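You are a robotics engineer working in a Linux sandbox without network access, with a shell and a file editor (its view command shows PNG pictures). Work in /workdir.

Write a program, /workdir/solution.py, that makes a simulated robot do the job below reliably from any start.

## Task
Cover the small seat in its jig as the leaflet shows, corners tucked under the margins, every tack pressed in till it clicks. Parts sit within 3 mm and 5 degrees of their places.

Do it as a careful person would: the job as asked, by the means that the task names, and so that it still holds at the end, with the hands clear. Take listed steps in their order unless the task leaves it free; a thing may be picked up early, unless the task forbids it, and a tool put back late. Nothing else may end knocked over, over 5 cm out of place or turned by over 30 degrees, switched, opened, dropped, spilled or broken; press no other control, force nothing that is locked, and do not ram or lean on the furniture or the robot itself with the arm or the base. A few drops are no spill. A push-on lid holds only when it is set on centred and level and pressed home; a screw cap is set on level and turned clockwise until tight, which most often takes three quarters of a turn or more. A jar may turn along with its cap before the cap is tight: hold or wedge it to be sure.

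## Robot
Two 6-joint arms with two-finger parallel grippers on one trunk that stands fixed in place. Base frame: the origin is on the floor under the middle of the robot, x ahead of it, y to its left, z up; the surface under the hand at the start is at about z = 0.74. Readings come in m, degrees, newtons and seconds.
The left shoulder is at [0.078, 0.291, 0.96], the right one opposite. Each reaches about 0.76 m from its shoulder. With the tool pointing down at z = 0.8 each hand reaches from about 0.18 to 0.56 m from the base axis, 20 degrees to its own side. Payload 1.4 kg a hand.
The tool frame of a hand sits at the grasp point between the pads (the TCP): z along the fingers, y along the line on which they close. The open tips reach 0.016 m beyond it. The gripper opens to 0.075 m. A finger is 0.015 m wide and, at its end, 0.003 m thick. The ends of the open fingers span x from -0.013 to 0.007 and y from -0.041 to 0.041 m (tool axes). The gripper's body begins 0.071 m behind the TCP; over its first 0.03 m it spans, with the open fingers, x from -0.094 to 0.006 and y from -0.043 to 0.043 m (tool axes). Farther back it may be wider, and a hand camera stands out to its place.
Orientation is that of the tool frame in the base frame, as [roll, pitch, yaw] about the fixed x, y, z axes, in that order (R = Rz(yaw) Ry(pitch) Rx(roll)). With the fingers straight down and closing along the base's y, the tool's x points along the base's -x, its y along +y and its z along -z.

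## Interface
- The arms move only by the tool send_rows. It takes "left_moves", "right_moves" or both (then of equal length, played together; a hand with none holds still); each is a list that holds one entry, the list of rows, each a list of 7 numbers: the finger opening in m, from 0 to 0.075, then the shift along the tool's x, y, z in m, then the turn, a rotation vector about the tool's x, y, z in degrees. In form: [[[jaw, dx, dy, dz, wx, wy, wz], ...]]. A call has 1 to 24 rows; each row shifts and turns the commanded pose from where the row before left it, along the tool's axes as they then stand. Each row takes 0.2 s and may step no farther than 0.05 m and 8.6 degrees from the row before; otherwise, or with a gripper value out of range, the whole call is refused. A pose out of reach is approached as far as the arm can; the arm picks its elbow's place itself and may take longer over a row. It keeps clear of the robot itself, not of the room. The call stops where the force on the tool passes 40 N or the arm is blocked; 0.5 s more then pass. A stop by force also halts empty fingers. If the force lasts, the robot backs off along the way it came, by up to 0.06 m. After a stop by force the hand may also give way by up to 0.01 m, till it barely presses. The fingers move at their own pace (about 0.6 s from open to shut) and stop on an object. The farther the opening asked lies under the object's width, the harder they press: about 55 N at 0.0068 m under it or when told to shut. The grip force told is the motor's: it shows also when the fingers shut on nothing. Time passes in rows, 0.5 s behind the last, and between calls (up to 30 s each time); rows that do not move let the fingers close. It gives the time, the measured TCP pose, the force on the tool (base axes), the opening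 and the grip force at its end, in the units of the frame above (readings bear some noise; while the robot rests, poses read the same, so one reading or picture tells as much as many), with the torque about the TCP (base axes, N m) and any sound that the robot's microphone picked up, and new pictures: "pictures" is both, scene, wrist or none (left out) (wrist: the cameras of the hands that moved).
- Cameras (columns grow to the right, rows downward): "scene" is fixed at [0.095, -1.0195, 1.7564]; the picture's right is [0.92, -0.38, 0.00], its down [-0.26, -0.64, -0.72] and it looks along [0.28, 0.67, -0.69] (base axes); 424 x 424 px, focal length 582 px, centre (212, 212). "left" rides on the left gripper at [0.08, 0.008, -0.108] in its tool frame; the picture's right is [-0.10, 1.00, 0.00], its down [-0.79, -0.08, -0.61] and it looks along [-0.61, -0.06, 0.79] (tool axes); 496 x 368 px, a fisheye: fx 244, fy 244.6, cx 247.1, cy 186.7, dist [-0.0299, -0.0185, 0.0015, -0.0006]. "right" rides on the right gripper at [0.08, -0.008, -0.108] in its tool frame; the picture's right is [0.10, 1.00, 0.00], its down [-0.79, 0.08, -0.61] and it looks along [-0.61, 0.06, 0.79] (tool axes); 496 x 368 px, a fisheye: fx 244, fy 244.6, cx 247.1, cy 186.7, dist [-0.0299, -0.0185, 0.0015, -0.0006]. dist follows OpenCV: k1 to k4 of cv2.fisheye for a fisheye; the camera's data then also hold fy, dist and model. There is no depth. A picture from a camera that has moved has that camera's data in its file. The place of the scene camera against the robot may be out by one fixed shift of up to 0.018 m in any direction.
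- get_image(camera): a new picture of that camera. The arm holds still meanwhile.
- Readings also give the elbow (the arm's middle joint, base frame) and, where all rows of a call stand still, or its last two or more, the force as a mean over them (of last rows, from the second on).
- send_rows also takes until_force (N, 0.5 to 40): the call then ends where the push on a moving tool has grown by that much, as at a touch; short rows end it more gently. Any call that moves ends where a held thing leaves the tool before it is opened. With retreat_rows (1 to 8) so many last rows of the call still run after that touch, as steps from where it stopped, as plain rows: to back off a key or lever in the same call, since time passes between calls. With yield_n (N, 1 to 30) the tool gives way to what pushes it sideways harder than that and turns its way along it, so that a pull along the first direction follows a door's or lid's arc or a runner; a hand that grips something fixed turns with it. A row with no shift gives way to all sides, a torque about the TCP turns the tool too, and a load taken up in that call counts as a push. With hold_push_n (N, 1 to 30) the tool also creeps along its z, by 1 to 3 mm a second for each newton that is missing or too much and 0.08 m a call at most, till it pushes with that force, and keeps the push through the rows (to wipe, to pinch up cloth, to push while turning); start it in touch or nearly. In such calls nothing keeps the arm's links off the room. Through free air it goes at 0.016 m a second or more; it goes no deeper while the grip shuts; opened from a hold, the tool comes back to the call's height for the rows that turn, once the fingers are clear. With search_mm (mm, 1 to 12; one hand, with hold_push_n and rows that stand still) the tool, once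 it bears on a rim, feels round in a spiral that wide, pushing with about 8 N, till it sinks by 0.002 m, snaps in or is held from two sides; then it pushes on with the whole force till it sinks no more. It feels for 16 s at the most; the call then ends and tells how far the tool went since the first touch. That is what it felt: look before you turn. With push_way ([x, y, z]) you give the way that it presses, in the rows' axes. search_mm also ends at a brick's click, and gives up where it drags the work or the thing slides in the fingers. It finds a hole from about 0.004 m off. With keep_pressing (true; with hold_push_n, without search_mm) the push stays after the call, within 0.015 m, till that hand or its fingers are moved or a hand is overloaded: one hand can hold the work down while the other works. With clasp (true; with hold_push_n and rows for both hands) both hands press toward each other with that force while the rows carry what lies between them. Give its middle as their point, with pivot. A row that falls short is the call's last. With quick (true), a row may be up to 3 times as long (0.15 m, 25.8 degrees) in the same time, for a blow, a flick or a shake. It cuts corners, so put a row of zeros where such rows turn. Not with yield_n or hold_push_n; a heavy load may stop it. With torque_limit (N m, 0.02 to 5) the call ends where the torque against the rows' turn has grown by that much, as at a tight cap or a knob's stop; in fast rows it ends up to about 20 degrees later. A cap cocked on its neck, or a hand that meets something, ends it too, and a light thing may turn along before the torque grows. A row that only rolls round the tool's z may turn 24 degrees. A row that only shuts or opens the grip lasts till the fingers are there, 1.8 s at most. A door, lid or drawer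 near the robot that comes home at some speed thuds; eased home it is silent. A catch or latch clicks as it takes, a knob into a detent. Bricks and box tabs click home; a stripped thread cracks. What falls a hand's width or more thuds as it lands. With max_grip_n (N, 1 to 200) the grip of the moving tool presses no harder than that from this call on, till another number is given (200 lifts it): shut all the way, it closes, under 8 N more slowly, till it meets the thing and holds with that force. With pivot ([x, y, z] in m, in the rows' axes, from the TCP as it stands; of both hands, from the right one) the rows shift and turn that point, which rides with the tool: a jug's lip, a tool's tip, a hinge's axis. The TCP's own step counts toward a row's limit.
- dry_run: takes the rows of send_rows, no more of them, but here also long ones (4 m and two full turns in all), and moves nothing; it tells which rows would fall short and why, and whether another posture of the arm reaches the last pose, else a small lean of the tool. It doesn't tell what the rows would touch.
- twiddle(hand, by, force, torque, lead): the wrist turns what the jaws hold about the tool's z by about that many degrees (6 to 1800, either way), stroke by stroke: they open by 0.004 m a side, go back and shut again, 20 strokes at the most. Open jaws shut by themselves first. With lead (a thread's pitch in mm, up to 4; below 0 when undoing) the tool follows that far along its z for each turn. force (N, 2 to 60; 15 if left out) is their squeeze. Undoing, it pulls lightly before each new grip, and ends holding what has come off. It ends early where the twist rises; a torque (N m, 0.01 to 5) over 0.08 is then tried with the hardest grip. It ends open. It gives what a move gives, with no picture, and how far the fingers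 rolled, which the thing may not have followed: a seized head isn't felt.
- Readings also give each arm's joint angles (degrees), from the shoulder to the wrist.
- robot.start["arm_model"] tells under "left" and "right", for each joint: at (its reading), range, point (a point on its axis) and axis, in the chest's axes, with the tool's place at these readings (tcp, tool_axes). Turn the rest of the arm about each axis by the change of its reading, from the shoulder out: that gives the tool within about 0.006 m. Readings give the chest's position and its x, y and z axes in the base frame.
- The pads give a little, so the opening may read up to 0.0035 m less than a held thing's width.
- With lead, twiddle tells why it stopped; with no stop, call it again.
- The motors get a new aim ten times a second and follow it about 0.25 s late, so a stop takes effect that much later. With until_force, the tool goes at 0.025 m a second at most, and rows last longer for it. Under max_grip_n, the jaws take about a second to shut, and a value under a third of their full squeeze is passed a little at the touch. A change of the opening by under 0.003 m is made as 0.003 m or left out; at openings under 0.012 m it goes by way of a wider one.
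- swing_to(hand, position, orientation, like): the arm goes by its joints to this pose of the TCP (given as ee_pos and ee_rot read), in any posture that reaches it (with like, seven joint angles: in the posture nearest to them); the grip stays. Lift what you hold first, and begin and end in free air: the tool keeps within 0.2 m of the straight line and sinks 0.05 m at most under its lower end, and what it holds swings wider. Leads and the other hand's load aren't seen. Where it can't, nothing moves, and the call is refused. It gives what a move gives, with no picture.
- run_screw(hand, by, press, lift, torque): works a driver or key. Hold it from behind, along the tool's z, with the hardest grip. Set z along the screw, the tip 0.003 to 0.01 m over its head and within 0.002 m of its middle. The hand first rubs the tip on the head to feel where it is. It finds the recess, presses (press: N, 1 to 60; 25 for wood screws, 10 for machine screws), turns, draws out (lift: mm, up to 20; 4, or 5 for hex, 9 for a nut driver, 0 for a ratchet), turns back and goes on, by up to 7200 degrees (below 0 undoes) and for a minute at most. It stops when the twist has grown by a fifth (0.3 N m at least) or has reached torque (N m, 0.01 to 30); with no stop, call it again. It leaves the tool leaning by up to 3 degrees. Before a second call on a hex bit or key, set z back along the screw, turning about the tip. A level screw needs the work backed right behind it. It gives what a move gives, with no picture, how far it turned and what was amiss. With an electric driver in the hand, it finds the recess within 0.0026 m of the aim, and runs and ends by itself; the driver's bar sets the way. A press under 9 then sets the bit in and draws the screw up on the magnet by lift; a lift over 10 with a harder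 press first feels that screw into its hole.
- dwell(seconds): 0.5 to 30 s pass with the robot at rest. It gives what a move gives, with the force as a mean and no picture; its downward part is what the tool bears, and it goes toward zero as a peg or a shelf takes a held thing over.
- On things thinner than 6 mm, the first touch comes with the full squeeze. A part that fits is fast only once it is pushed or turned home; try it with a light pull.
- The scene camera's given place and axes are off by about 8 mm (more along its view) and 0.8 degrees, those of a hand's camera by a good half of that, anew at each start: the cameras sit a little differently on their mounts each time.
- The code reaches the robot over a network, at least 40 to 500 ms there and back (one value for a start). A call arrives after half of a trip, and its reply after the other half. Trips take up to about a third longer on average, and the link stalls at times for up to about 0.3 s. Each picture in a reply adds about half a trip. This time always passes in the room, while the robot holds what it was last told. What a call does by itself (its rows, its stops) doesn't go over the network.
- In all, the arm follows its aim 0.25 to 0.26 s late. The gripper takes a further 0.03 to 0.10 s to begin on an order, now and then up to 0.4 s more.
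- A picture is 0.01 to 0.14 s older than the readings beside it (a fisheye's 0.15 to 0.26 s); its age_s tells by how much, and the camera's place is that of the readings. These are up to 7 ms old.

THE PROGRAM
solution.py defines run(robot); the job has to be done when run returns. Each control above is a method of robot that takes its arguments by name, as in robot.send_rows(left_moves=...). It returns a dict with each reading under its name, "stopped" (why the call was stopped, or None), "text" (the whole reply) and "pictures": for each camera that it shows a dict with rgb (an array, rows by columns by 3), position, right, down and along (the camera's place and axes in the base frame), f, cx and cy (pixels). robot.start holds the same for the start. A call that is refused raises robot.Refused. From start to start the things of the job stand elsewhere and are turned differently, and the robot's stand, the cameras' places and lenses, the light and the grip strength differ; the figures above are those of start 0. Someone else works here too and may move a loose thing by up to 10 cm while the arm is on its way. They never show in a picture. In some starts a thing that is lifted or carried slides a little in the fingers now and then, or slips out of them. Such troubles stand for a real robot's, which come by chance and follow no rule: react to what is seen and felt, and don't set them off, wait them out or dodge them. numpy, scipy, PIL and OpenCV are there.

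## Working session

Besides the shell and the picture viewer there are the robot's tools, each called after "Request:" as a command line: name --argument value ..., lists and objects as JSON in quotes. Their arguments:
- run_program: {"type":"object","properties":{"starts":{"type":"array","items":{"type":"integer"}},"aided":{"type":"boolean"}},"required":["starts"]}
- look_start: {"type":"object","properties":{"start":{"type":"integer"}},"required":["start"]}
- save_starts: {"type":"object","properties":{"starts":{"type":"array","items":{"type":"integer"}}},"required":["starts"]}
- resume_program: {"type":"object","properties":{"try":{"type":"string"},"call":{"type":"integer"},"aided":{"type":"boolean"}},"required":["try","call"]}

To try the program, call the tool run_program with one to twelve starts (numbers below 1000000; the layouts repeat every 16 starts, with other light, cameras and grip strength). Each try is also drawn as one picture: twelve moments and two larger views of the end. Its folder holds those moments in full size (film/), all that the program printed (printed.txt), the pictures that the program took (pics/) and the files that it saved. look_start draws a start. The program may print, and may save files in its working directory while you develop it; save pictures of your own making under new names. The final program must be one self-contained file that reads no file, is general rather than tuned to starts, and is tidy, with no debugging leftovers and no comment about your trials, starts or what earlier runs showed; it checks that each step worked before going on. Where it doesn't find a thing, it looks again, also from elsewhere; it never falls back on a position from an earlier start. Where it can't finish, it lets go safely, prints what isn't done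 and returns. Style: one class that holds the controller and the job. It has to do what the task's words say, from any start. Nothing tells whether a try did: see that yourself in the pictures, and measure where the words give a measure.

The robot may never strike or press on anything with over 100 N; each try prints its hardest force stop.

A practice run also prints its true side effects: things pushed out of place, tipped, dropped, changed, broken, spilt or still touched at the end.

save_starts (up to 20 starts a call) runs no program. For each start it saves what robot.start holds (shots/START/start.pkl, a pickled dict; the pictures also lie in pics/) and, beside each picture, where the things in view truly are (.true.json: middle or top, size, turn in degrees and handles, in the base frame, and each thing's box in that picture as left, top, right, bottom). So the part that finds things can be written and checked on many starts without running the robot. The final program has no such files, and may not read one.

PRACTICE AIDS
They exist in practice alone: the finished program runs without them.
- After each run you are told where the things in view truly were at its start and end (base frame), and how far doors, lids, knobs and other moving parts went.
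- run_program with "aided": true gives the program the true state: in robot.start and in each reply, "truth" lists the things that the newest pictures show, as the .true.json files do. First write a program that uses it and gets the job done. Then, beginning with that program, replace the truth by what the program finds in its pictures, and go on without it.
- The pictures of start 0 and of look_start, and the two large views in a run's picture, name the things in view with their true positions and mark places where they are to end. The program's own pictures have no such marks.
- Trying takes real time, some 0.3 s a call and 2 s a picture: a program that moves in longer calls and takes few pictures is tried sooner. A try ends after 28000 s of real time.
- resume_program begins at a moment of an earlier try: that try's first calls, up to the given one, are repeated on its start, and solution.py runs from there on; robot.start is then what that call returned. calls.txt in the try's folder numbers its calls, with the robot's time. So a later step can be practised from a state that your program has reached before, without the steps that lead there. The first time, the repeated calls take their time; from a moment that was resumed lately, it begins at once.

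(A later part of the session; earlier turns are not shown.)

```bash
cd /workdir && sed -n 520,1000p core.py
```

```text
        goal = None if pos is None else self.posture(arm, pos, rot)
        if goal is None:
            raise Trouble(f'a place is out of the {arm.side} arm\'s reach')
        return goal

    def note(self, *what):
        pass

    # ---------------------------------------------------------------- seeing

    def place_view(self, view, slack=0.):
        """Give a hand camera's picture its true place and lens; returns how the place depends on the errors."""
        arm = self.arms[view.side]
        x = self.fit[arm.params]
        view.tool_pos, view.tool_rot, jac = self.true_tool(arm, view.reading, slack)
        lever = view.tool_rot @ (arm.camera_pos + x[SHIFT])
        view.pos, view.rot = view.tool_pos + lever, view.tool_rot @ turn(x[TURN]) @ arm.camera_rot
        view.lens = Bag(focal=arm.lens.focal * (1 + x[LENS][0]), centre=arm.lens.centre + x[LENS][1:],
                        dist=arm.lens.dist)
        jac[:3] -= skew(lever) @ jac[3:]
        jac[:3, SHIFT] = jac[3:, TURN] = view.tool_rot
        return jac

    def make_view(self, arm, picture):
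        axes = squared(np.array([picture[k] for k in ('right', 'down', 'along')]).T)
        reading = Bag(**{**vars(arm.now), 'rot': axes @ arm.camera_rot.T})
        view = Bag(side=arm.side, reading=reading, rgb=picture['rgb'].astype(np.float32), width=arm.width, marks=[])
        self.place_view(view, self.slack_near(arm, reading.q))
        view.free = self.hand_mask(view)
        return view

    def new_part(self, pose, spread):
        """Add the unknown pose (x, y, z, turns about x, y, z) of a thing to the fit; returns where it is kept."""
        self.prior, self.fit = np.r_[self.prior, pose], np.r_[self.fit, pose]
        self.covariance = block_diag(self.covariance, np.diag(np.square(spread)))
        self.sureness = block_diag(self.sureness, np.diag(1 / np.square(spread)))
        return slice(len(self.fit) - 6, len(self.fit))

    def loosen(self):
        """Allow for the jig, and the ply in it, having been shoved a little since the last picture."""
        ways = np.zeros((len(self.fit), 5))
        for arm in self.arms.values():
            foot = self.heading.T @ (arm.points[0] - self.origin)
            ways[arm.params][BASE, :3] = np.c_[0.0012 * np.eye(3)[:, :2], 0.002 * np.cross(UP, foot)]
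            ways[arm.params][ZERO.start, 2] = 0.002 * arm.axes[0, 2]
        if self.ply.part and self.ply.covered:
            ways[self.ply.part][:2, 3:] = 0.0004 * np.eye(2)
        self.covariance = self.covariance + ways @ ways.T
        self.prior, self.sureness, self.sightings = self.fit.copy(), np.linalg.inv(self.covariance), []

    def set_flap(self, flap, angle, doubt):
        edges = [FLAP_LENGTH * turn(np.radians(angle + k * doubt) * flap.axis) @ UP for k in (-1.4, 1.4)]
        self.boxes[flap.name] = [bounds([flap.pivot + side * flap.half * flap.axis + edge
                                         for side in (1, -1) for edge in edges + [0]], 0.001)]
        if len(flap.eyelets):
            flap.part = self.new_part(np.r_[flap.pivot, np.radians(angle) * flap.axis],
                                      np.r_[[0.0002 + 0.00006 * doubt] * 2, 0.0002,
                                            np.radians(doubt) * np.abs(flap.axis) + 1e-4])

    def set_slab(self, slab, pos, rot, spread):
        slab.part = self.new_part(np.r_[pos, rotvec(rot)], spread)
        self.boxes[slab.name] = [bounds(self.on_part(slab.part, (SLAB_CORNERS + SLAB_CORNERS[0] * [i, k, 0]) / 4), 0)
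                                 for i, k in product((-3, -1, 1, 3), repeat=2)]

    def on_part(self, part, points):
        if part is None:
            return np.array(points, float)
        return self.fit[part][:3] + np.asarray(points, float) @ turn(self.fit[part][3:]).T

    def mark_model(self, view, marks):
        """Where marks (part, point) should show, how that depends on the fit, and on the joints' play."""
        arm = self.arms[view.side]
        place = self.place_view(view)
        points = np.array([view.tool_pos + view.tool_rot @ mark[1] if mark[0] == 'hand' else self.on_part(*mark[:2])
                           for mark in marks])
        pixels = project(view, points)
        slopes = np.stack([project(view, points + step) - pixels for step in 1e-6 * np.eye(3)], -1) / 1e-6
        jac = np.zeros((len(marks), 2, len(self.fit)))
        for row, slope, point, pixel, mark in zip(jac, slopes, points, pixels, marks):
            own = np.hstack([-slope, slope @ skew(point - view.pos)]) @ place
            own[:, LENS] = np.c_[pixel - view.lens.centre, np.eye(2)]
            if mark[0] == 'hand':
                own[:, ZERO] = own[:, BASE.start:LENS.start] = 0
            row[:, arm.params] = own
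            if isinstance(mark[0], slice):
                row[:, mark[0]] = np.hstack([slope, -slope @ skew(point - self.fit[mark[0]][:3])])
        jac = jac.reshape(-1, len(self.fit))
        return pixels.ravel(), jac, jac[:, arm.params][:, ZERO] * SLACK

    def weigh(self, view):
        """Turn a picture's marks (part, point, pixel, blur) into their share of the normal equations."""
        pixels, jac, play = self.mark_model(view, view.marks)
        miss = np.concatenate([mark[2] for mark in view.marks]) - pixels
        noise = np.diag(np.repeat([mark[3] for mark in view.marks], 2) ** 2) + play @ play.T
        root = np.linalg.cholesky(noise)
        view.rows = solve_triangular(root, jac, lower=True)
        view.values = solve_triangular(root, miss + jac @ self.fit, lower=True)
        view.slack = SLACK * (play.T @ np.linalg.solve(noise, miss))

    def refit(self, views):
        for view in views:
            self.weigh(view)
        normal, right = self.sureness.copy(), np.zeros(len(self.fit))
        for view in self.sightings:
            n = view.rows.shape[1]
            normal[:n, :n] += view.rows.T @ view.rows
            right[:n] += view.rows.T @ (view.values - view.rows @ self.prior[:n])
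        self.covariance = np.linalg.inv(normal)
        self.fit = self.prior + self.covariance @ right

    def learn(self, view, marks):
        """Refine the fit by the marks seen in a picture, leaving out those that don't agree with the rest."""
        marks = list(marks)
        while marks:
            pixels, jac, play = self.mark_model(view, marks)
            miss = np.concatenate([mark[2] for mark in marks]) - pixels
            doubt = jac @ self.covariance @ jac.T
            noise = np.diag(np.repeat([mark[3] for mark in marks], 2) ** 2 + 1e-3 * np.diag(doubt)) + play @ play.T
            sureness = np.linalg.inv(doubt + 2 * noise)
            odd = np.abs(sureness @ miss / np.sqrt(np.diag(sureness))).reshape(-1, 2).max(1)
            if odd.max() < 4:
                break
            marks.pop(odd.argmax())
        arm, view.marks = self.arms[view.side], marks
        if marks:
            sighting = Bag(side=view.side, reading=view.reading, marks=marks)
            self.sightings.append(sighting)
            own = [other for other in self.sightings if other.side == view.side]
            for _ in range(3):
                self.refit(own if len(own) < 16 else [sighting])
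            self.weigh(sighting)
            arm.slack, arm.slack_at = sighting.slack, view.reading.q
        self.place_view(view, self.slack_near(arm, view.reading.q))
        return len(marks)

    def doubts(self, view, part, points, normal):
        """How far from its place in a plane each point may show; infinite where it is out of sight."""
        pixels, jac, play = self.mark_model(view, [(part, point) for point in points])
        blur = np.sqrt((((jac @ self.covariance) * jac).sum(1) + (play ** 2).sum(1)).reshape(-1, 2).max(1))
        rays = self.on_part(part, points) - view.pos
        grain = (rays ** 2).sum(1) / (np.abs(rays @ normal) + 1e-6) / view.lens.focal[0]
        shows = sample(view.free, pixels.reshape(-1, 2)) * (np.abs(unit(rays) @ normal) > 0.3)
        return np.where(shows, (3 * blur + 1) * grain, np.inf), grain

    def hole_marks(self, view, holes, part, points):
        """Pair the holes seen in a picture with the drilled holes of a part."""
        places = self.on_part(part, points)
        reach = min(self.doubts(view, part, points, UP)[0].min() + 0.002, 0.022)
        seen = on_level(view, holes, places[:, 2].mean())[:, :2]
        _, pairs, _, _ = match_pattern(places[:, :2], seen, np.arange(-8, 9, 2) if reach > 0.008 else [0], reach, 0.004)
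        return [(part, points[i], holes[k], 0.15) for i, k in pairs if len(pairs) >= (1 if reach < 0.008 else 3)]

    def ring_marks(self, view, part, points, axes, radius, stuff):
        """Find the round openings of a part in a picture."""
        axes = axes @ turn(self.fit[part][3:]).T
        marks = []
        for point, reach, grain in zip(points, *self.doubts(view, part, points, np.cross(*axes))):
            if reach < 9 * radius and radius > 2.5 * grain:
                places, scores = ring_map(view, self.on_part(part, point), axes, radius, min(reach, 0.018), stuff)
                middle, share = ring_middle(view, places[scores.argmax()], axes, radius)
                if scores.max() > 0.55 and share > 0.65:
                    marks.append((part, point, project(view, middle), 0.3 / share ** 2))
        return marks

    def find_marks(self, view):
        holes = wood_holes(view.rgb)
        marks = self.tip_marks(view)
        for rack in (RACK_HOLES[:5], RACK_HOLES[5:]):
            marks += self.hole_marks(view, holes, None, rack)
        if self.ply.part and not self.ply.covered:
            marks += self.hole_marks(view, holes, self.ply.part, PLY_HOLES)
        for slab in (self.foam, self.ply):
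            if slab.part:
                marks += self.ring_marks(view, slab.part, FINGER_HOLES, np.eye(3)[:2], FINGER_HOLE_RADIUS, slab.name)
        for flap in self.margins:
            empty = [eyelet for eyelet, hole in zip(flap.eyelets, flap.holes) if self.holes[hole] == 'empty']
            if flap.part and empty:
                facing = np.sign((view.pos - flap.pivot) @ turn(self.fit[flap.part][3:]) @ flap.inward)
                marks += self.ring_marks(view, flap.part, empty + 0.001 * facing * flap.inward,
                                         np.array([flap.axis, UP]), EYELET_RADIUS, 'linen')
        return marks

    def look(self, arm):
        """Take a picture and refine the fit by all that is known in it."""
        view = self.picture(arm)
        self.learn(view, self.find_marks(view))
        return view

    def tip_marks(self, view):
        """The hand's own fingertips, where they stand against something bright."""
        marks = []
        for side in (1, -1) if view.width > 0.04 else ():
            point = FINGERTIP + [0, side * (view.width / 2 + 0.0013), 0]
            tip, base = project(view, view.tool_pos + np.array([point, point - [0.004, 0, 0.01]]) @ view.tool_rot.T)
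            way = unit(base - tip)
            along, across = np.mgrid[-26:26:0.25, -20:20:0.25]
            pixels = tip + along[..., None] * way + across[..., None] * [way[1], -way[0]]
            red = sample(view.rgb[..., 0], pixels)
            bright, dark = np.median(red[:24]), np.percentile(red[-40:], 12)
            _, labels, boxes, _ = cv2.connectedComponentsWithStats((red < (bright + dark) / 2).astype(np.uint8))
            finger = labels == np.bincount(labels[-8:].ravel(), minlength=2)[1:].argmax() + 1
            if bright < 1.9 * dark or not finger.any() or finger[:24].any():
                continue
            end = along[finger].min()
            if 15 < (finger & (along < end + 6)).sum() / 16 < 45:
                marks.append(('hand', point, pixels[finger & (along < end + 2)].mean(0) - way, 0.5))
        return marks

    def hand_mask(self, view):
        """The pixels that the arm's own hand and the robot's body leave free."""
        free = np.zeros(view.rgb.shape[:2], np.uint8)
        cv2.circle(free, tuple(int(v) for v in view.lens.centre), 255, 1, -1)
        x, z, thickness = FINGER.T
        for side in (1, -1):
            edges = [np.c_[x, side * (view.width / 2 + y), z] for y in (0 * x - 0.0005, thickness + 0.0005)]
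            for k in range(len(FINGER) // 2 - 1):
                slab = np.vstack([edge[[k, k + 1, -k - 1, -k - 2]] for edge in edges])
                pixels = project(view, view.tool_pos + slab @ view.tool_rot.T)
                cv2.fillConvexPoly(free, cv2.convexHull(pixels.round().astype(np.int32)), 0)
            root = view.tool_pos + view.tool_rot @ [0.004, side * (view.width / 2 + 0.018), -0.052]
            cv2.circle(free, tuple(int(v) for v in project(view, root)), 26, 0, -1)
        free[int(view.lens.centre[1]) + 65:, 100:395] = 0
        _, front, _, _, _, top = self.shelf()
        if view.pos[2] > top:
            rows, columns = np.mgrid[:free.shape[0]:4, :free.shape[1]:4]
            ahead = (on_level(view, np.stack([columns, rows], -1) + 1.5, top)[..., 0] - front).clip(-1, 1)
            free[cv2.resize(ahead, free.shape[::-1]) < 0] = 0
        return cv2.erode(free, np.ones((3, 3)))

    def tint(self, view):
        """Work out, pixel by pixel, what looks like a tack's head and what like its pin."""
        if hasattr(view, 'head'):
            return
        rgb = cv2.GaussianBlur(view.rgb, (0, 0), 0.7)
        red, green, blue = rgb[::3, ::3].reshape(-1, 3).T
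        mat = (green > 1.08 * red) & (green > 1.03 * blue) & (green > 35) & (blue > 0.85 * red)
        arm = self.arms[view.side]
        if mat.sum() > 1500:
            arm.mat = np.median(np.c_[red, green, blue][mat], 0)
        red, green, blue = (rgb * MAT_COLOUR / arm.mat + 3).transpose(2, 0, 1)
        plain = ramp(np.log(red / np.maximum(green, blue)), -0.15, -0.03)
        wood = ramp(np.log(red / blue), 0.36, 0.5) * ramp(red, 35, 55)
        pale = ramp(blue - cv2.morphologyEx(blue, cv2.MORPH_OPEN, np.ones((9, 9))), 12, 50)
        view.head = plain * (1 - wood) * ramp(green, 125, 100)
        view.pin = pale * (1 - wood)
        rows, columns = np.mgrid[:rgb.shape[0]:4, :rgb.shape[1]:4]
        x, y, _ = np.moveaxis(on_level(view, np.stack([columns, rows], -1) + 1.5, TABLE), -1, 0)
        inside = np.clip(np.minimum(x - TABLE_EDGE, y - TABLE_END), -1, 1).astype(np.float32)
        view.on_table = cv2.resize(inside, rgb.shape[1::-1]) > 0.002

    def patch(self, view, point):
        """The surroundings of a point as the camera faces them, weighted for tack_match."""
        self.tint(view)
        ray = unit(point - view.pos)
        across = unit(np.cross(ray, view.rot[:, 1]))
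        patch = Bag(eye=view.pos, ray=ray, distance=np.linalg.norm(point - view.pos),
                    plane=np.array([across, np.cross(ray, across)]))
        grid = np.mgrid[-0.024:0.0241:0.001, -0.024:0.0241:0.001].reshape(2, -1).T
        patch.grid = grid[np.linalg.norm(grid, axis=1) < 0.024]
        pixels = project(view, point + patch.grid @ patch.plane)
        head, pin, free, on_table = (sample(layer.astype(np.float32), pixels)
                                     for layer in (view.head, view.pin, view.free, view.on_table))
        patch.head = free * np.minimum(2 * head - 1, on_table) / 180
        patch.pin = free * (2 * pin + 0.9 * head - 0.7) / 120
        patch.seen = free[np.linalg.norm(patch.grid, axis=1) < 0.01].mean()
        return patch

    def spot_tacks(self, view):
        """The pixels at the middles of blobs that may be the heads of tacks."""
        self.tint(view)
        blobs = ((view.head > 0.5) & view.on_table & (view.free > 0)).astype(np.uint8)
        blobs = cv2.morphologyEx(blobs, cv2.MORPH_OPEN, cv2.getStructuringElement(cv2.MORPH_ELLIPSE, (4, 4)))
        _, _, boxes, middles = cv2.connectedComponentsWithStats(blobs)
        found = []
        for box, middle in zip(boxes[1:], middles[1:]):
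            place = on_level(view, middle - 0.5, 0.004)
            size = np.linalg.norm(place - view.pos) / view.lens.focal[0]
            if size < 0.0014 and 3e-5 < box[4] * size ** 2 < 5e-4 and max(box[2:4]) * size < 0.035:
                found.append(middle - 0.5)
        return found

    def ground_under(self, point):
        """The height of what a tack would rest on at a place."""
        boxes = np.array(FIXTURES)
        over = (boxes[:, 0:4:2] < point[:2]).all(1) & (boxes[:, 1:4:2] > point[:2]).all(1)
        return boxes[over, 5].max(initial=TABLE)

    def fit_tack(self, view, pixel, like=None):
        """The tack at a pixel that best explains a picture: lying, upside down or standing in a rack."""
        best = Bag(score=0.)
        grounds = (RIM,) if self.ground_under(on_level(view, pixel, RIM)) == RIM else (0., TABLE, RACK_HOLES[0, 2])
        for ground in grounds if like is None else (like.ground,):
            start = on_level(view, pixel, ground + 0.006)
            if like is None and ground not in [self.ground_under(start + np.r_[0.007 * way, 0]) for way in CIRCLE[::4]]:
                continue
            patch = self.patch(view, start)
            if patch.seen < 0.3:
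                continue

            def place(poses):
                rise = np.radians(poses[:, 3])
                height = ground + HEAD_RADIUS * np.abs(np.cos(rise)) + HEAD_HALF * np.abs(np.sin(rise))
                heads = start + np.c_[poses[:, :2], 0 * rise] + np.outer((height - start[2]) / patch.ray[2], patch.ray)
                return heads, tack_axis(poses[:, 2], poses[:, 3])

            kinds = [[(0, 0, yaw, 0) for yaw in range(0, 360, 15)], [(0, 0, 0, 90)]]
            if like is not None:
                kinds = [[(0, 0, bearing(like.axis), np.degrees(np.arcsin(like.axis[2])).round())]]
            elif np.linalg.norm(RACK_HOLES[:, :2] - start[:2], axis=1).min() < 0.006 and ground == RACK_HOLES[0, 2]:
                kinds = [[(0, 0, 0, -90)]]
            for poses in kinds:
                poses = np.array(poses, float)
                pose = poses[tack_match(patch, *place(poses)).argmax()]
                steps = np.diag([0.002, 0.002, 10, 10])[:2 if abs(pose[3]) > 80 else 3]
                for _ in range(16):
                    poses = pose + np.vstack([0 * pose, steps, -steps])
                    if len(steps) > 2 and like is None:
                        poses[:, 3] = self.pin_rise(*place(poses), ground)
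                    scores = tack_match(patch, *place(poses))
                    pose, steps = poses[scores.argmax()], steps * (0.5 if scores.argmax() == 0 else 1)
                    if steps[0, 0] < 0.0001:
                        break
                head, axis = (values[0] for values in place(pose[None]))
                tack = Bag(head=head, axis=axis, ground=ground, score=scores.max() + 0.1 * (pose[3] < -80), tries=0)
                if axis[2] > -0.9 and like is None:
                    tack.score -= 100 * self.misfit(tack)
                if tack.score > best.score:
                    best = tack
        return best

    def pin_rise(self, heads, axes, ground):
        """By how many degrees the pins of lying tacks have to slope up to clear the mat's edge."""
        level = unit(axes * [1, 1, 0])
        along = np.arange(0.006, PIN_END, 0.001)
        points = heads[:, None] + along[:, None] * level[:, None]
        over = (points[..., 0] > MAT_FRONT) & (np.abs(points[..., 1]) < MAT_SIDE)
        return np.degrees((over * np.arctan2(PIN_RADIUS - ground - HEAD_RADIUS, along)).max(1)).clip(0, 40) * (ground < 0)

    def misfit(self, tack):
        """How far a tack's head would be sunk into something, or would hang in the air."""
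        across = unit(np.cross(tack.axis, [0.001, 0, 1]))
        rim = tack.head + HEAD_RADIUS * CIRCLE @ np.array([across, np.cross(tack.axis, across)])
        rim = np.vstack([rim + side * HEAD_HALF * tack.axis for side in (1, -1)])
        gap = box_gaps(rim, np.array(FIXTURES)).min()
        return max(abs(gap) - 0.0015, 0)

    # ---------------------------------------------------------------- keeping clear

    def shelf(self):
        """The box of the robot's own front."""
        front, _, top = self.heading.T @ (SHELF - self.origin)
        return -1, front, -1, 1, top - 0.055, top

    def obstacles(self):
        heads = [bounds([hole + (TACK_TOP - HEAD_RADIUS) * UP], HEAD_RADIUS)
                 for hole, state in zip(PLY_HOLES, self.holes) if state != 'empty']
        return np.array(sum(self.boxes.values(), []) + heads + [self.shelf()])

    def clearance(self, pos, rot, jaw, ground=None, prey=None):
        """The least gap between the hand at a pose and anything else.

        A ground that the hand is meant to graze counts less, and so does the tack that it is after, which gives way.
        """
        balls, boxes = HAND if jaw is None else hand_balls(jaw), self.obstacles()
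        points = pos + balls[:, :3] @ rot.T
        if ground is not None:
            boxes[np.abs(boxes[:, 5] - ground) < 0.0025, 5] -= 0.003
        gaps = box_gaps(points, boxes).min(1)
        for tack in self.tacks:
            if pos[2] < 0.1 and np.linalg.norm(tack.head - pos) < 0.2:
                near = tack_gaps(points, tack)
                gaps = np.minimum(gaps, np.maximum(near + 0.001, near / 4) if tack is prey else near)
        return (gaps - balls[:, 3]).min()

    def reaches(self, arm, pos, rot, rise=0.025):
        """Whether the arm gets to a pose and to one above it with some joint travel to spare."""
        for lift in {0, rise}:
            goal = self.posture(arm, pos + lift * UP, rot) if self.stretch(arm, pos + lift * UP, rot) < 0.52 else None
            if goal is None or min((goal.q - arm.low).min(), (arm.high - goal.q).min()) < 0.03:
                return False
        return True

    def stretch(self, arm, pos, rot):
        """How far the wrist would be from the shoulder at a pose."""
        wrist = self.origin + self.heading @ (pos - rot @ [0.044, 0, 0.1665]) - arm.points[0]
        out, fingers = unit(wrist * [1, 1, 0]), self.heading @ rot[:, 2]
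        return np.linalg.norm(wrist - 0.074 * unit(out * (fingers @ out) + UP * fingers[2]) - 0.02 * out - 0.041 * UP)

    def above(self, arm, pos, rot, rise):
        """A place over a pose, drawn back as far as the arm needs, or None."""
        places = (pos + [-back, 0, rise] for back in (0, 0.004, 0.01, 0.02, 0.03, 0.045))
        return next((place for place in places if self.reaches(arm, place, rot, 0)), None)

    def nearest_arms(self, point):
        return sorted(self.arms.values(), key=lambda arm: np.linalg.norm(self.origin + self.heading @ point - arm.points[0]))

    def radial(self, arm, point):
        """The bearing of a point from the arm's foot."""
        return bearing(point - self.heading.T @ (arm.points[0] - self.origin))

    def vantage(self, arm, point, distance, side):
        """A free pose from which the hand's camera looks down on a point, or None."""
        for pitch, farther in ((-5, 0), (-5, 0.03), (10, 0.02), (10, 0.06), (25, 0.06), (25, 0.1), (35, 0.13)):
            for turned in (0, 30, -30, 60, -60, 90, -90):
                rot = attitude(self.radial(arm, point) + side + turned, pitch)
                pos = point - rot @ (arm.camera_pos + (distance + farther) * np.array([-0.33, 0, 0.944]))
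                if self.clearance(pos, rot, 0.06) > 0.012 and self.reaches(arm, pos, rot, 0):
                    return pos, rot
        return None

    # ---------------------------------------------------------------- moving

    def send(self, arm, rows, rest=0, **options):
        """Play rows and then so many still ones, 24 to a call."""
        rows = rows + [[float(arm.jaw)] + [0.] * 6] * rest
        for i in range(0, len(rows), 24):
            try:
                self.take(self.robot.send_rows(**{arm.side + '_moves': [rows[i:i + 24]]}, **options))
            except self.robot.Refused as refusal:
                arm.aim = arm.now.pos, arm.now.rot
                raise Trouble(f'a move was refused ({refusal})') from refusal
            if self.reply['stopped']:
                arm.aim = arm.now.pos, arm.now.rot
                break
        return self.reply

    def rows_to(self, arm, pos, rot, step):
        """Rows that take the arm's aim straight to a pose as the readings give it."""
        here, axes = arm.aim
        twist = rotvec(axes.T @ rot)
        count = int(max(np.linalg.norm(pos - here) / step, np.degrees(np.linalg.norm(twist)) / 8.4)) + 1
        rows = []
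        for _ in range(count):
            rows.append([float(v) for v in (arm.jaw, *(axes.T @ (pos - here) / count), *np.degrees(twist / count))])
            axes = axes @ turn(twist / count)
        arm.aim = pos, rot
        return rows

    def move(self, arm, *poses, step=0.03, **options):
        """Go through poses of the jig's frame in straight lines."""
        goals = [self.goal(arm, pos, rot) for pos, rot in poses]
        return self.send(arm, [row for goal in goals for row in self.rows_to(arm, goal.pos, goal.rot, step)], **options)

    def nudge(self, arm, shift, spin=(0, 0, 0), step=0.01, **options):
        """Shift and turn the aim by so much in the jig's frame."""
        pos, rot = arm.aim
        return self.send(arm, self.rows_to(arm, pos + self.heading @ shift, turn(self.heading @ spin) @ rot, step),
                         **options)

    def lag(self, arm):
        """How far the tool is from its aim, in the jig's axes."""
        return self.heading.T @ (arm.now.pos - arm.aim[0])

    def resync(self, arm):
        """In free air the tool follows its aim; where it is far off (over 1), the robot has cut the aim short."""
        off = max(np.linalg.norm(self.lag(arm)) / 0.012, np.linalg.norm(rotvec(arm.aim[1].T @ arm.now.rot)) / 0.05)
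        if off > 1:
            arm.aim = arm.now.pos, arm.now.rot
        return off

    def ease(self, arm, shift, spin, rows=2, swirl=0., **options):
        """Shift and turn the aim with a dying quiver, which keeps the joints from sticking; maybe circling on the way."""
        pos, rot = arm.aim
        quivering = []
        for k in range(1, rows + 8):
            share, size = min(k / rows, 1), min((rows + 7 - k) / 8, 1)
            circle = swirl * np.array([np.cos(k * 1.3), np.sin(k * 1.3), 0]) * (k < rows)
            quivering += self.rows_to(arm, pos + share * shift + circle,
                                      turn(share * spin) @ rot @ turn((-1) ** k * size * QUIVER), 0.045)
        return self.send(arm, quivering, **options)

    def steer(self, arm, pos, rot, gain=1., **options):
        """Ease the aim on by as much as the tool is off a pose, which makes up for a load's sag."""
        goal = self.goal(arm, pos, rot)
        return self.ease(arm, gain * (goal.pos - arm.now.pos), gain * rotvec(goal.rot @ arm.now.rot.T), **options)

    def close_in(self, arm, pos, rot, within=0.0008, rows=2):
        """Steer till the tool is at a pose; the height matters least."""
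        for attempt in range(4):
            blocked = self.reply['stopped'] or self.lag(arm)[2] > 0.006
            if blocked or np.linalg.norm((pos - self.tool(arm)[0]) * [1, 1, 0.3]) < within:
```

```bash
cd /workdir && sed -n 1000,1440p core.py
```

```text
            if blocked or np.linalg.norm((pos - self.tool(arm)[0]) * [1, 1, 0.3]) < within:
                break
            self.steer(arm, pos, rot, gain=0.7 if attempt else 1, rows=2 if attempt else rows)

    def settle(self, arm, pos, rot, within=0.0007, rows=2):
        """Go to a near pose in free air and take out what the soft joints leave over."""
        goal = self.goal(arm, pos, rot)
        self.ease(arm, goal.pos - arm.aim[0], rotvec(goal.rot @ arm.aim[1].T), rows)
        self.close_in(arm, pos, rot, within)
        if np.linalg.norm((pos - self.tool(arm)[0]) * [1, 1, 0.5]) > 0.004:
            raise Trouble(f'the {arm.side} hand doesn\'t get to its place')
        self.resync(arm)

    def raised(self, arm, pos, rot, level):
        """Joint angles for a pose lifted to a level, drawn in if it is out of reach there."""
        inward = unit((self.heading.T @ (arm.points[0] - self.origin) - pos) * [1, 1, 0])
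        for back in (0, 0.02, 0.05, -0.03, -0.06):
            goal = self.posture(arm, np.r_[pos[:2], max(pos[2], level)] + back * inward, rot)
            if goal is not None:
                return goal.q
        return None

    def route(self, arm, pos, rot, goal):
        """Joint angles from here to a goal, by way of the lowest level at which the hand stays clear."""
        here, axes = self.tool(arm)
        offset = self.heading @ here + self.origin - arm.now.pos, self.heading @ pos + self.origin - goal.pos
        twist = (rotvec(self.heading @ axes @ arm.now.rot.T), rotvec(self.heading @ rot @ goal.rot.T))
        best = (-np.inf, None)
        for level in (-1, 0.06, 0.09, 0.125, 0.16, 0.21):
            stops = [arm.now.q, goal.q]
            if level > 0:
                if level < min(here[2], pos[2]):
                    continue
                stops[1:1] = [self.raised(arm, p, r, level) for p, r in ((here, axes), (pos, rot)) if p[2] < level]
                if any(q is None for q in stops):
                    continue
            legs = [np.linspace(a, b, int(np.abs((b - a) * [2, 2, 1.5, 1, 1, 1]).max() / 0.13) + 2)[1:]
                    for a, b in zip(stops, stops[1:])]
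            way = np.vstack([arm.now.q] + legs)
            gaps, places = [], []
            for share, q in zip(np.linspace(0, 1, len(way)), way):
                p, r = forward(arm, q)[:2]
                p = self.heading.T @ (p + (1 - share) * offset[0] + share * offset[1] - self.origin)
                r = self.heading.T @ turn((1 - share) * twist[0] + share * twist[1]) @ r
                gaps.append(self.clearance(p, r, arm.jaw if arm.held is None else arm.width))
                places.append(p)
            gone = np.r_[0, np.cumsum(np.linalg.norm(np.diff(places, axis=0), axis=1))]
            wanted = np.minimum(0.7 * gaps[0] + 0.2 * gone, 0.7 * gaps[-1] + 0.2 * (gone[-1] - gone))
            spare = (gaps - np.minimum(wanted, 0.025 + 0.01 * (arm.held is not None)))[1:-1].min(initial=1)
            if spare > best[0] and min(gaps[1:]) > min(0, gaps[0]):
                best = (spare, legs)
                if spare > -0.001:
                    break
        if best[1] is None:
            raise Trouble(f'the {arm.side} hand has no clear way')
        return best[1]

    def travel(self, arm, pos, rot, jaw=None):
        """Go to a pose in free air, by the joints and over whatever is in the way."""
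        self.resync(arm)
        goal = self.goal(arm, pos, rot)
        arm.jaw = arm.jaw if jaw is None else jaw
        rows = [[float(arm.jaw)] + [0.] * 6] * (3 if arm.held is None and arm.jaw < arm.width - 0.005 else 0)
        for leg in self.route(arm, pos, rot, goal):
            for q in leg:
                rows += self.rows_to(arm, *forward(arm, q)[:2], 0.048)
            rows.append([float(arm.jaw)] + [0.] * 6)
        self.send(arm, rows, rest=1)
        if self.resync(arm) > 2 or self.reply['stopped']:
            raise Trouble(f'the {arm.side} arm was stopped on its way')

    def grip(self, arm, jaw, force=None, **options):
        arm.jaw = jaw
        if force is not None:
            options['max_grip_n'] = force
        self.send(arm, [], rest=1 if force is None else 4, **options)
        return arm.width

    def picture(self, arm):
        """A picture from the hand's camera, taken once the arm is at rest."""
        for _ in range(3):
            before = arm.now.q
            self.send(arm, [], rest=1, pictures='wrist')
            if np.abs(arm.now.q - before).max() < np.radians(0.25):
                break
        return self.make_view(arm, self.reply['pictures'][arm.side])

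    # ---------------------------------------------------------------- finding the jig

    def park(self, arm):
        side = 1 if arm.side == 'left' else -1
        self.travel(arm, self.heading.T @ ([0.27, side * 0.53, 1.0] - self.origin), self.heading.T @ attitude(side * 45, 15))

    def use(self, arm):
        """One arm works at a time; the other waits at its side."""
        if self.active is not None and self.active is not arm:
            self.park(self.active)
        self.active = arm

    def find_rack(self, arm):
        """Look for the arm's own rack; returns the picture, the marks of its holes and its middle in the base frame."""
        side, holes = (1, RACK_HOLES[:5]) if arm.side == 'left' else (-1, RACK_HOLES[5:])
        for x, y, z in ((0.38, 0.3, 0.97), (0.38, 0.2, 0.97), (0.38, 0.42, 0.97), (0.3, 0.3, 0.95), (0.44, 0.3, 0.94)):
            self.travel(arm, np.array([x, side * y, z]) - self.origin, attitude(), jaw=0.075)
            view = self.picture(arm)
            pixels = wood_holes(view.rgb)
            seen = on_level(view, pixels, holes[0, 2])
            for inner in (holes, holes[[0, 1, 2, 4]], holes[[0, 1, 3, 4]], holes[[0, 2, 3, 4]]):
                _, pairs, _, _ = match_pattern(inner[:, :2], seen[:, :2], np.arange(-30, 31, 2), 0.35, 0.006)
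                if len(pairs) == len(inner):
                    middle = np.mean([seen[k] - inner[i] + holes[2] for i, k in pairs], 0)
                    return view, [(None, inner[i], pixels[k], 0.15) for i, k in pairs], middle + self.origin
        raise Trouble(f'the {arm.side} rack of the jig is nowhere to be seen')

    def find_jig(self):
        """Set the jig's frame by its two racks."""
        left, right = self.arms.values()
        first, second = (left, right) if left.now.pos[1] > -right.now.pos[1] else (right, left)
        self.park(second)
        found = {}
        for arm in (first, second):
            found[arm.side] = self.find_rack(arm)
            self.park(arm)
        self.heading = about_z(bearing(found['left'][2] - found['right'][2]) - 90)
        self.origin = (found['left'][2] + found['right'][2]) / 2 - self.heading @ RACK_HOLES.mean(0)
        self.boxes = {'fixtures': FIXTURES}
        for view, marks, _ in found.values():
            self.learn(view, marks)
        for flap in self.corners + self.margins:
            self.set_flap(flap, -35, 2)
        for slab in (self.foam, self.ply):
            self.boxes[slab.name] = [bounds(slab.home + SLAB_CORNERS, 0)]

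    def survey(self):
        """Show each hand's camera the jig from many sides, which tells the arm's errors."""
        for slab, side, arm in ((self.ply, -1, self.arms['right']), (self.foam, 1, self.arms['left'])):
            self.use(arm)
            for x, y, z, yaw, pitch in SURVEY:
                try:
                    self.travel(arm, np.array([x, side * y, z]), attitude(side * yaw, pitch), jaw=0.075)
                except Trouble:
                    continue
                view = self.picture(arm)
                if slab.part is None:
                    self.spot_slab(view, slab, slab.home)
                self.learn(view, self.find_marks(view))
        feet = [self.heading.T @ (arm.points[0] - self.origin) + self.fit[arm.params][BASE] for arm in self.arms.values()]
        self.heading = about_z(90 - bearing(feet[0] - feet[1]))
        self.origin = np.mean([arm.points[0] for arm in self.arms.values()], 0) - self.heading @ np.mean(feet, 0)
        for _ in range(4):
            self.refit(self.sightings)

    # ---------------------------------------------------------------- the foam and the ply

    def spot_slab(self, view, slab, around):
        """Seek a slab's two finger holes in a picture and give the slab a fresh pose by them."""
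        best = Bag(score=1.1, ends=None)
        for z in {slab.home[2], slab.seated, slab.seated + 0.025, slab.seated + 0.05}:
            places, scores = ring_map(view, np.r_[around[:2], z], np.eye(3)[:2], FINGER_HOLE_RADIUS, 0.15, slab.name)
            first = places[scores.argmax()]
            scores = scores * (np.abs(np.linalg.norm(places - first, axis=1) - 0.058) < 0.007)
            rough = np.array([first, places[scores.argmax()]])
            for lean in LEANS if scores.max() > 0.5 else ():
                tilt = turn(np.radians(lean))
                rays, middle = rough - view.pos, rough.mean(0) - view.pos
                ends, shares = zip(*(ring_middle(view, view.pos + ray * (middle @ tilt[:, 2]) / (ray @ tilt[:, 2]),
                                                 tilt.T[:2], FINGER_HOLE_RADIUS) for ray in rays))
                scale = 0.058 / (np.linalg.norm(ends[0] - ends[1]) + 1e-6)
                score = scores.max() + np.mean(shares) - abs(scale - 1) - 0.01 * np.linalg.norm(lean)
                if score > best.score:
                    best = Bag(score=score, ends=view.pos + scale * (ends - view.pos), tilt=tilt)
        if best.ends is None:
            return False
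        middle, rot = best.ends.mean(0), about_z(bearing(best.ends[0] - best.ends[1]) % 180 - 90)
        on_battens = on_level(view, project(view, middle), slab.home[2])
        if np.linalg.norm(on_battens - slab.home) < 0.03 and abs(middle[2] - slab.home[2]) < 0.04:
            self.set_slab(slab, on_battens, rot, [0.015, 0.015, 0.0003, 0.002, 0.002, 0.06])
        else:
            self.set_slab(slab, middle, best.tilt @ rot, [0.02, 0.02, 0.02, 0.03, 0.03, 0.06])
        return True

    def find_slab(self, slab, around):
        """Look for a slab where it should be, and then all along its way to the seat."""
        slab.part = None
        for place in [around, around + [-0.07, 0, 0]] + [slab.home * [0, share, 1] for share in (0, 0.5, 1, 1.3, -0.4)]:
            for arm in self.nearest_arms(place):
                pose = self.slab_vantage(arm, place)
                if pose is not None:
                    self.use(arm)
                    self.travel(arm, *pose, jaw=0.075)
                    view = self.picture(arm)
                    found = self.spot_slab(view, slab, place)
                    self.learn(view, self.find_marks(view))
                    if found:
                        return
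                    break
        raise Trouble(f'the {slab.name} is nowhere to be seen')

    def look_at(self, place):
        """Look down on a place from well above, with the working arm if it can; None if neither gets there."""
        for arm in [self.active] + self.nearest_arms(place):
            pose = self.slab_vantage(arm, place)
            if pose is not None:
                self.use(arm)
                self.travel(arm, *pose, jaw=0.075)
                return self.look(arm)
        return None

    def slab_vantage(self, arm, place):
        for pitch, distance in ((5, 0.2), (15, 0.2), (25, 0.22), (35, 0.24)):
            rot = attitude(self.radial(arm, place), pitch)
            pos = place - rot @ (arm.camera_pos + distance * np.array([-0.3, 0, 0.954]))
            if self.clearance(pos, rot, 0.075) > 0.02 and self.stretch(arm, pos, rot) < 0.5 and self.reaches(arm, pos, rot, 0):
                return pos, rot
        return None

    def slab_pose(self, arm, slab, held, place, least=0., steepest=20):
        """The tool's pose that has a held slab's lowest edge at a place's height, as level as the reach allows."""
        for tilt in np.radians(np.arange(0, steepest + 1, 2)):
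            axes = turn([0, -tilt, 0])
            rot = axes @ held.rot.T
            pos = place + max(slab.half[0] * np.sin(tilt), least) * UP + slab.thickness * axes[:, 2] - rot @ held.pos
            if self.stretch(arm, pos, rot) < 0.508:
                return pos, rot
        return None, None

    def plan_carry(self, slab, place, drop):
        """The arm, the slab's pose in its tool's axes and how far the slab is to drop at a place; or None."""
        middle, axes = self.fit[slab.part][:3], turn(self.fit[slab.part][3:])
        ways = [(abs(pitch - 25) / 6 + abs(roll) / 5 + tilt / 3 + more / 0.008 + (arm is not self.active) / 2,
                 arm.side, pitch, roll, tilt, drop + more)
                for arm in self.arms.values() for pitch in (0, 10, 18, 25, 28, 31, 33)
                for roll in range(-6, 7, 3) for tilt in (0, 4, 8, 10) for more in (0, 0.008)]
        for _, side, pitch, roll, tilt, fall in sorted(ways):
            arm, (offset, rot) = self.arms[side], slab_hold(pitch, roll, slab.depth)
            held = Bag(pos=-rot.T @ offset, rot=rot.T)
            poses = [(middle + axes @ offset, axes @ rot), self.slab_pose(arm, slab, held, place, fall, tilt),
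                     self.slab_pose(arm, slab, held, np.r_[place[:2], CARRY], 0, tilt + 8)]
            if all(pos is not None and self.reaches(arm, pos, rot, 0) and self.clearance(pos, rot, None) > 0.002
                   for pos, rot in poses):
                return arm, held, fall
        return None

    def take_slab(self, arm, slab, held):
        """Put the fingertips into a slab's two holes and pinch the web between them."""
        def grasp(rise):
            rot = turn(self.fit[slab.part][3:]) @ held.rot.T
            return self.above(arm, self.fit[slab.part][:3] - rot @ held.pos, rot, rise), rot

        self.travel(arm, *grasp(0.055), jaw=0.075)
        if sum(mark[0] == slab.part for mark in self.look(arm).marks) < 2:
            raise Trouble(f'the {slab.name} isn\'t where it was')
        arm.jaw = 0.054
        self.settle(arm, *grasp(slab.depth + 0.007), within=0.001, rows=4)
        self.steer(arm, *grasp(0), rows=4)
        if self.tool(arm)[0][2] > grasp(0)[0][2] + 0.005:
            raise Trouble(f'the fingers don\'t go into the {slab.name}\'s holes')
        if not 0.018 < self.grip(arm, 0, slab.squeeze) < 0.05:
            raise Trouble(f'the fingers don\'t get hold of the {slab.name}')

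    def check_hold(self, arm, name, least):
        if arm.width < least or self.reply['stopped']:
            raise Trouble(f'the {name} has left the fingers')

    def see_held_slab(self, arm, slab, held):
        """Measure how a slab hangs in the fingers."""
        self.check_hold(arm, slab.name, 0.015)
        view = self.picture(arm)
        pos, rot = view.tool_pos, view.tool_rot
        fit = outline_fit(view, slab, pos + rot @ held.pos, rot @ held.rot)
        self.note(arm, 'held', fit)
        if fit is not None:
            shift, spin = rot.T @ (fit[0] - pos) - held.pos, rotvec(rot.T @ fit[1] @ held.rot.T)
            trust = 1 if np.linalg.norm(shift) > 0.003 else 0.6
            held.pos, held.rot = held.pos + trust * shift, turn(trust * spin) @ held.rot

    def lift_slab(self, arm, slab, held):
        """Raise a slab over the flaps, out from under a margin if it lies close to the seat, and level it."""
        _, y, top = self.fit[slab.part][:3]
        aside = np.clip(0.286 - abs(y), 0, 0.025) * np.sign(y) * (abs(y) > 0.2 and top < RIM)
        slab.part = None
        self.boxes.pop(slab.name)
        pos, rot = self.tool(arm)
        steps = ((0, 0.012), (aside, 0.022), (aside, max(CARRY + slab.thickness - top, 0.022)))
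        places = [self.above(arm, pos + [0, shift, 0], rot, rise) for shift, rise in steps]
        if any(place is None for place in places):
            places = [self.above(arm, pos, rot, rise) for _, rise in steps]
        self.move(arm, *((place, rot) for place in places), step=0.015)
        self.see_held_slab(arm, slab, held)
        self.resync(arm)
        pos, rot = self.tool(arm)
        corners = pos + (held.pos + (SLAB_CORNERS - slab.thickness * UP) @ held.rot.T) @ rot.T
        if corners[:, 2].min() < CARRY - 0.014:
            level = self.slab_pose(arm, slab, held, np.r_[corners.mean(0)[:2] - [0.01, 0], CARRY])
            if level[0] is not None and self.reaches(arm, *level, 0):
                self.steer(arm, *level, rows=4)
                self.see_held_slab(arm, slab, held)

    def carry_slab(self, slab, place, drop):
        """Take a slab by its finger holes and let it down at a place, or first where the other arm can get at it."""
        plan = self.plan_carry(slab, place, drop)
        if plan is None:
            place = slab.halfway
            plan = self.plan_carry(slab, place, 0.002)
        if plan is None:
            raise Trouble(f'neither arm can carry the {slab.name} from where it lies')
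        arm, held, drop = plan
        self.use(arm)
        self.note(arm, 'plan', arm.side, np.degrees(np.arcsin(held.rot[2, :2])), drop, place)
        self.take_slab(arm, slab, held)
        start = self.tool(arm)
        self.lift_slab(arm, slab, held)

        def over(height, least=0.):
            return self.slab_pose(arm, slab, held, np.r_[place[:2], height], least)

        across = over(CARRY - self.lag(arm)[2] - 0.004)
        if across[0] is None:
            self.move(arm, (start[0] + 0.005 * UP, start[1]), step=0.015)
            raise Trouble(f'the {slab.name} hangs askew')
        self.move(arm, across, step=0.025)
        self.see_held_slab(arm, slab, held)
        self.steer(arm, *over(CARRY - 0.012))
        self.see_held_slab(arm, slab, held)
        self.close_in(arm, *over(RIM + 0.008), rows=6)
        self.check_hold(arm, slab.name, 0.015)
        self.note(arm, 'entry', over(RIM + 0.008)[0])
        self.steer(arm, *over(place[2] - 0.001, drop), rows=12, swirl=0.0008)
        if not drop and not self.reply['stopped']:
            self.ease(arm, self.goal(arm, *over(place[2] - 0.001)).pos - arm.aim[0], np.zeros(3), rows=12, swirl=0.002)
        self.note(arm, 'down')

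    def let_go(self, arm, jaw, rise=0.04):
        """Open the fingers and draw the hand up."""
        self.grip(arm, jaw)
        self.draw_up(arm, rise)

    def draw_up(self, arm, rise):
        pos, rot = self.tool(arm)
        if np.linalg.norm(self.lag(arm)) > 0.008:
            self.send(arm, self.rows_to(arm, arm.now.pos, arm.now.rot, 0.012))
        if pos[2] < 0.12:
            place = self.above(arm, pos, rot, rise)
            self.nudge(arm, rise * UP if place is None else place - pos, step=0.012)

    def seat_slab(self, slab):
        """Bring a slab into the seat. If it keeps lying high, it is taken out and the linen is spread again."""
        around, perched = slab.home, 0
        for _ in range(14):
            if slab.part is None:
                self.find_slab(slab, around)
            pose = self.fit[slab.part]
            self.note(self.active, 'found', pose)
            if np.abs(pose[:2]).max() < 0.0028 and np.abs(pose[3:]).max() < 0.04 and pose[2] < slab.seated + 0.004:
                self.boxes.pop(slab.name)
                return
            around = pose[:3].copy()
            perched += abs(pose[1]) < 0.05 and pose[2] > slab.seated + 0.004
            try:
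                if perched < 3:
                    self.carry_slab(slab, slab.floor * UP, slab.drop)
                elif abs(pose[1]) < 0.25:
                    self.carry_slab(slab, slab.home - slab.thickness * UP, 0.002)
                else:
                    perched = 0
                    for flap in self.margins + self.corners:
                        self.attempt(self.spread, flap)
                    continue
            except Trouble as trouble:
                print(f'{trouble}; looking again')
            if slab.part is None:
                around = np.r_[self.tool(self.active)[0][:2], slab.seated]
                for flap in self.corners + self.margins:
                    self.set_flap(flap, -47, 9)
            slab.part = None
            self.let_go(self.active, 0.053)
            self.loosen()
        raise Trouble(f'the {slab.name} doesn\'t sit in the middle of the seat')

    # ---------------------------------------------------------------- the corners and the margins

    def plan_sweep(self, flap, sense):
        """The arm, the tool's axes and the way for shut fingers that sweep a flap in and lay it flat (sense 1), or out.

        Fingers that overhang the flap or point at its hinge tend to jam it.
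        """
        ways, push = [], sense * flap.inward
        for arm in self.arms.values():
            radial = self.radial(arm, flap.pivot)
            for turned, pitch, roll in product(range(-120, 121, 15), (-25, -12, 0, 12, 24, 34, 42, 48, 53), (0, 15, -15)):
                rot = attitude(radial + turned, pitch, roll)
                points = SHUT_FINGERS @ rot.T
                height, ahead = points[:, 2] - points[:, 2].min(), points @ push
                edge, higher = (np.where(height < limit, ahead, -1).argmax() for limit in (0.009, 0.025))
                overhang = np.degrees(np.arctan((ahead[higher] - ahead[edge]) / 0.016))
                cost = (max(overhang, 8) / 12 + 5 * max(rot[:, 2] @ push, 0) + abs(turned) / 90 + abs(roll) / 30
                        + abs(pitch - 12) / 60 + (arm is not self.active) / 2)
                ways.append((cost, arm, rot, points[edge], points[height.argmin()], overhang))
        for _, arm, rot, edge, tip, overhang in sorted(ways, key=lambda way: way[0]):
            reach = 0.0315 - 0.002 * (overhang > 30) - 0.001 * min(flap.tries, 2) - 0.003 * (sense < 0)
            angles = np.linspace(-70 if overhang < 25 else -60, 15, 6) if sense > 0 else np.linspace(93, -35, 9)
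            sweep = [(0.047, angles[0])] + [(reach, angle) for angle in angles]
            for along in (0,) if not len(flap.eyelets) else (0.03, -0.03, flap.half - 0.017, 0.017 - flap.half):
                hinge = flap.pivot + along * flap.axis
                way = [hinge + radius * turn(np.radians(angle) * flap.axis) @ UP - edge for radius, angle in sweep]
                if sense > 0:
                    way += [hinge + inward * flap.inward + up * UP - tip for inward, up in ((0.016, 0.013), (0.022, 0.))]
                way.insert(0, way[0] + 0.03 * UP)
                if (all(self.stretch(arm, pos, rot) < 0.506 for pos in way)
                        and all(self.clearance(pos + 0.002 * UP, rot, 0., RIM) > 0.0028 for pos in way if sense > 0)
                        and all(self.clearance(pos, rot, None) > 0.002 for pos in way)
                        and all(self.reaches(arm, way[k], rot, 0) for k in (0, 1, -1))):
                    return arm, rot, way
        raise Trouble(f'neither hand can get at the {flap.name}')

    def sweep(self, flap, sense):
        box = self.boxes.pop(flap.name, [])
        arm, rot, way = self.plan_sweep(flap, sense)
        self.use(arm)
        self.note(arm, 'fold', flap.name, arm.side, np.round(way[1], 3), np.round(rot[:, 2], 2), np.round(rot[:, 0], 2))
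        self.boxes[flap.name] = box
        self.travel(arm, way[0], rot, jaw=0.)
        self.settle(arm, way[1], rot, within=0.002, rows=4)
        self.move(arm, *((pos, rot) for pos in way[2:]), step=0.006)
        return arm

    def spread(self, flap):
        """Turn a flap back out, in case a slab has brushed it in."""
        self.set_flap(flap, 0, 45)
        flap.part = None
        self.draw_up(self.sweep(flap, -1), 0.03)
        self.set_flap(flap, -47, 9)

    def fold(self, flap):
        """Sweep a flap in from outside and press it down on the ply."""
        arm = self.sweep(flap, 1)
        self.nudge(arm, -0.004 * UP, rest=1)
        self.nudge(arm, 0.03 * UP)
        self.set_flap(flap, 91.3, 1.5)
        self.boxes.pop(flap.name)
```

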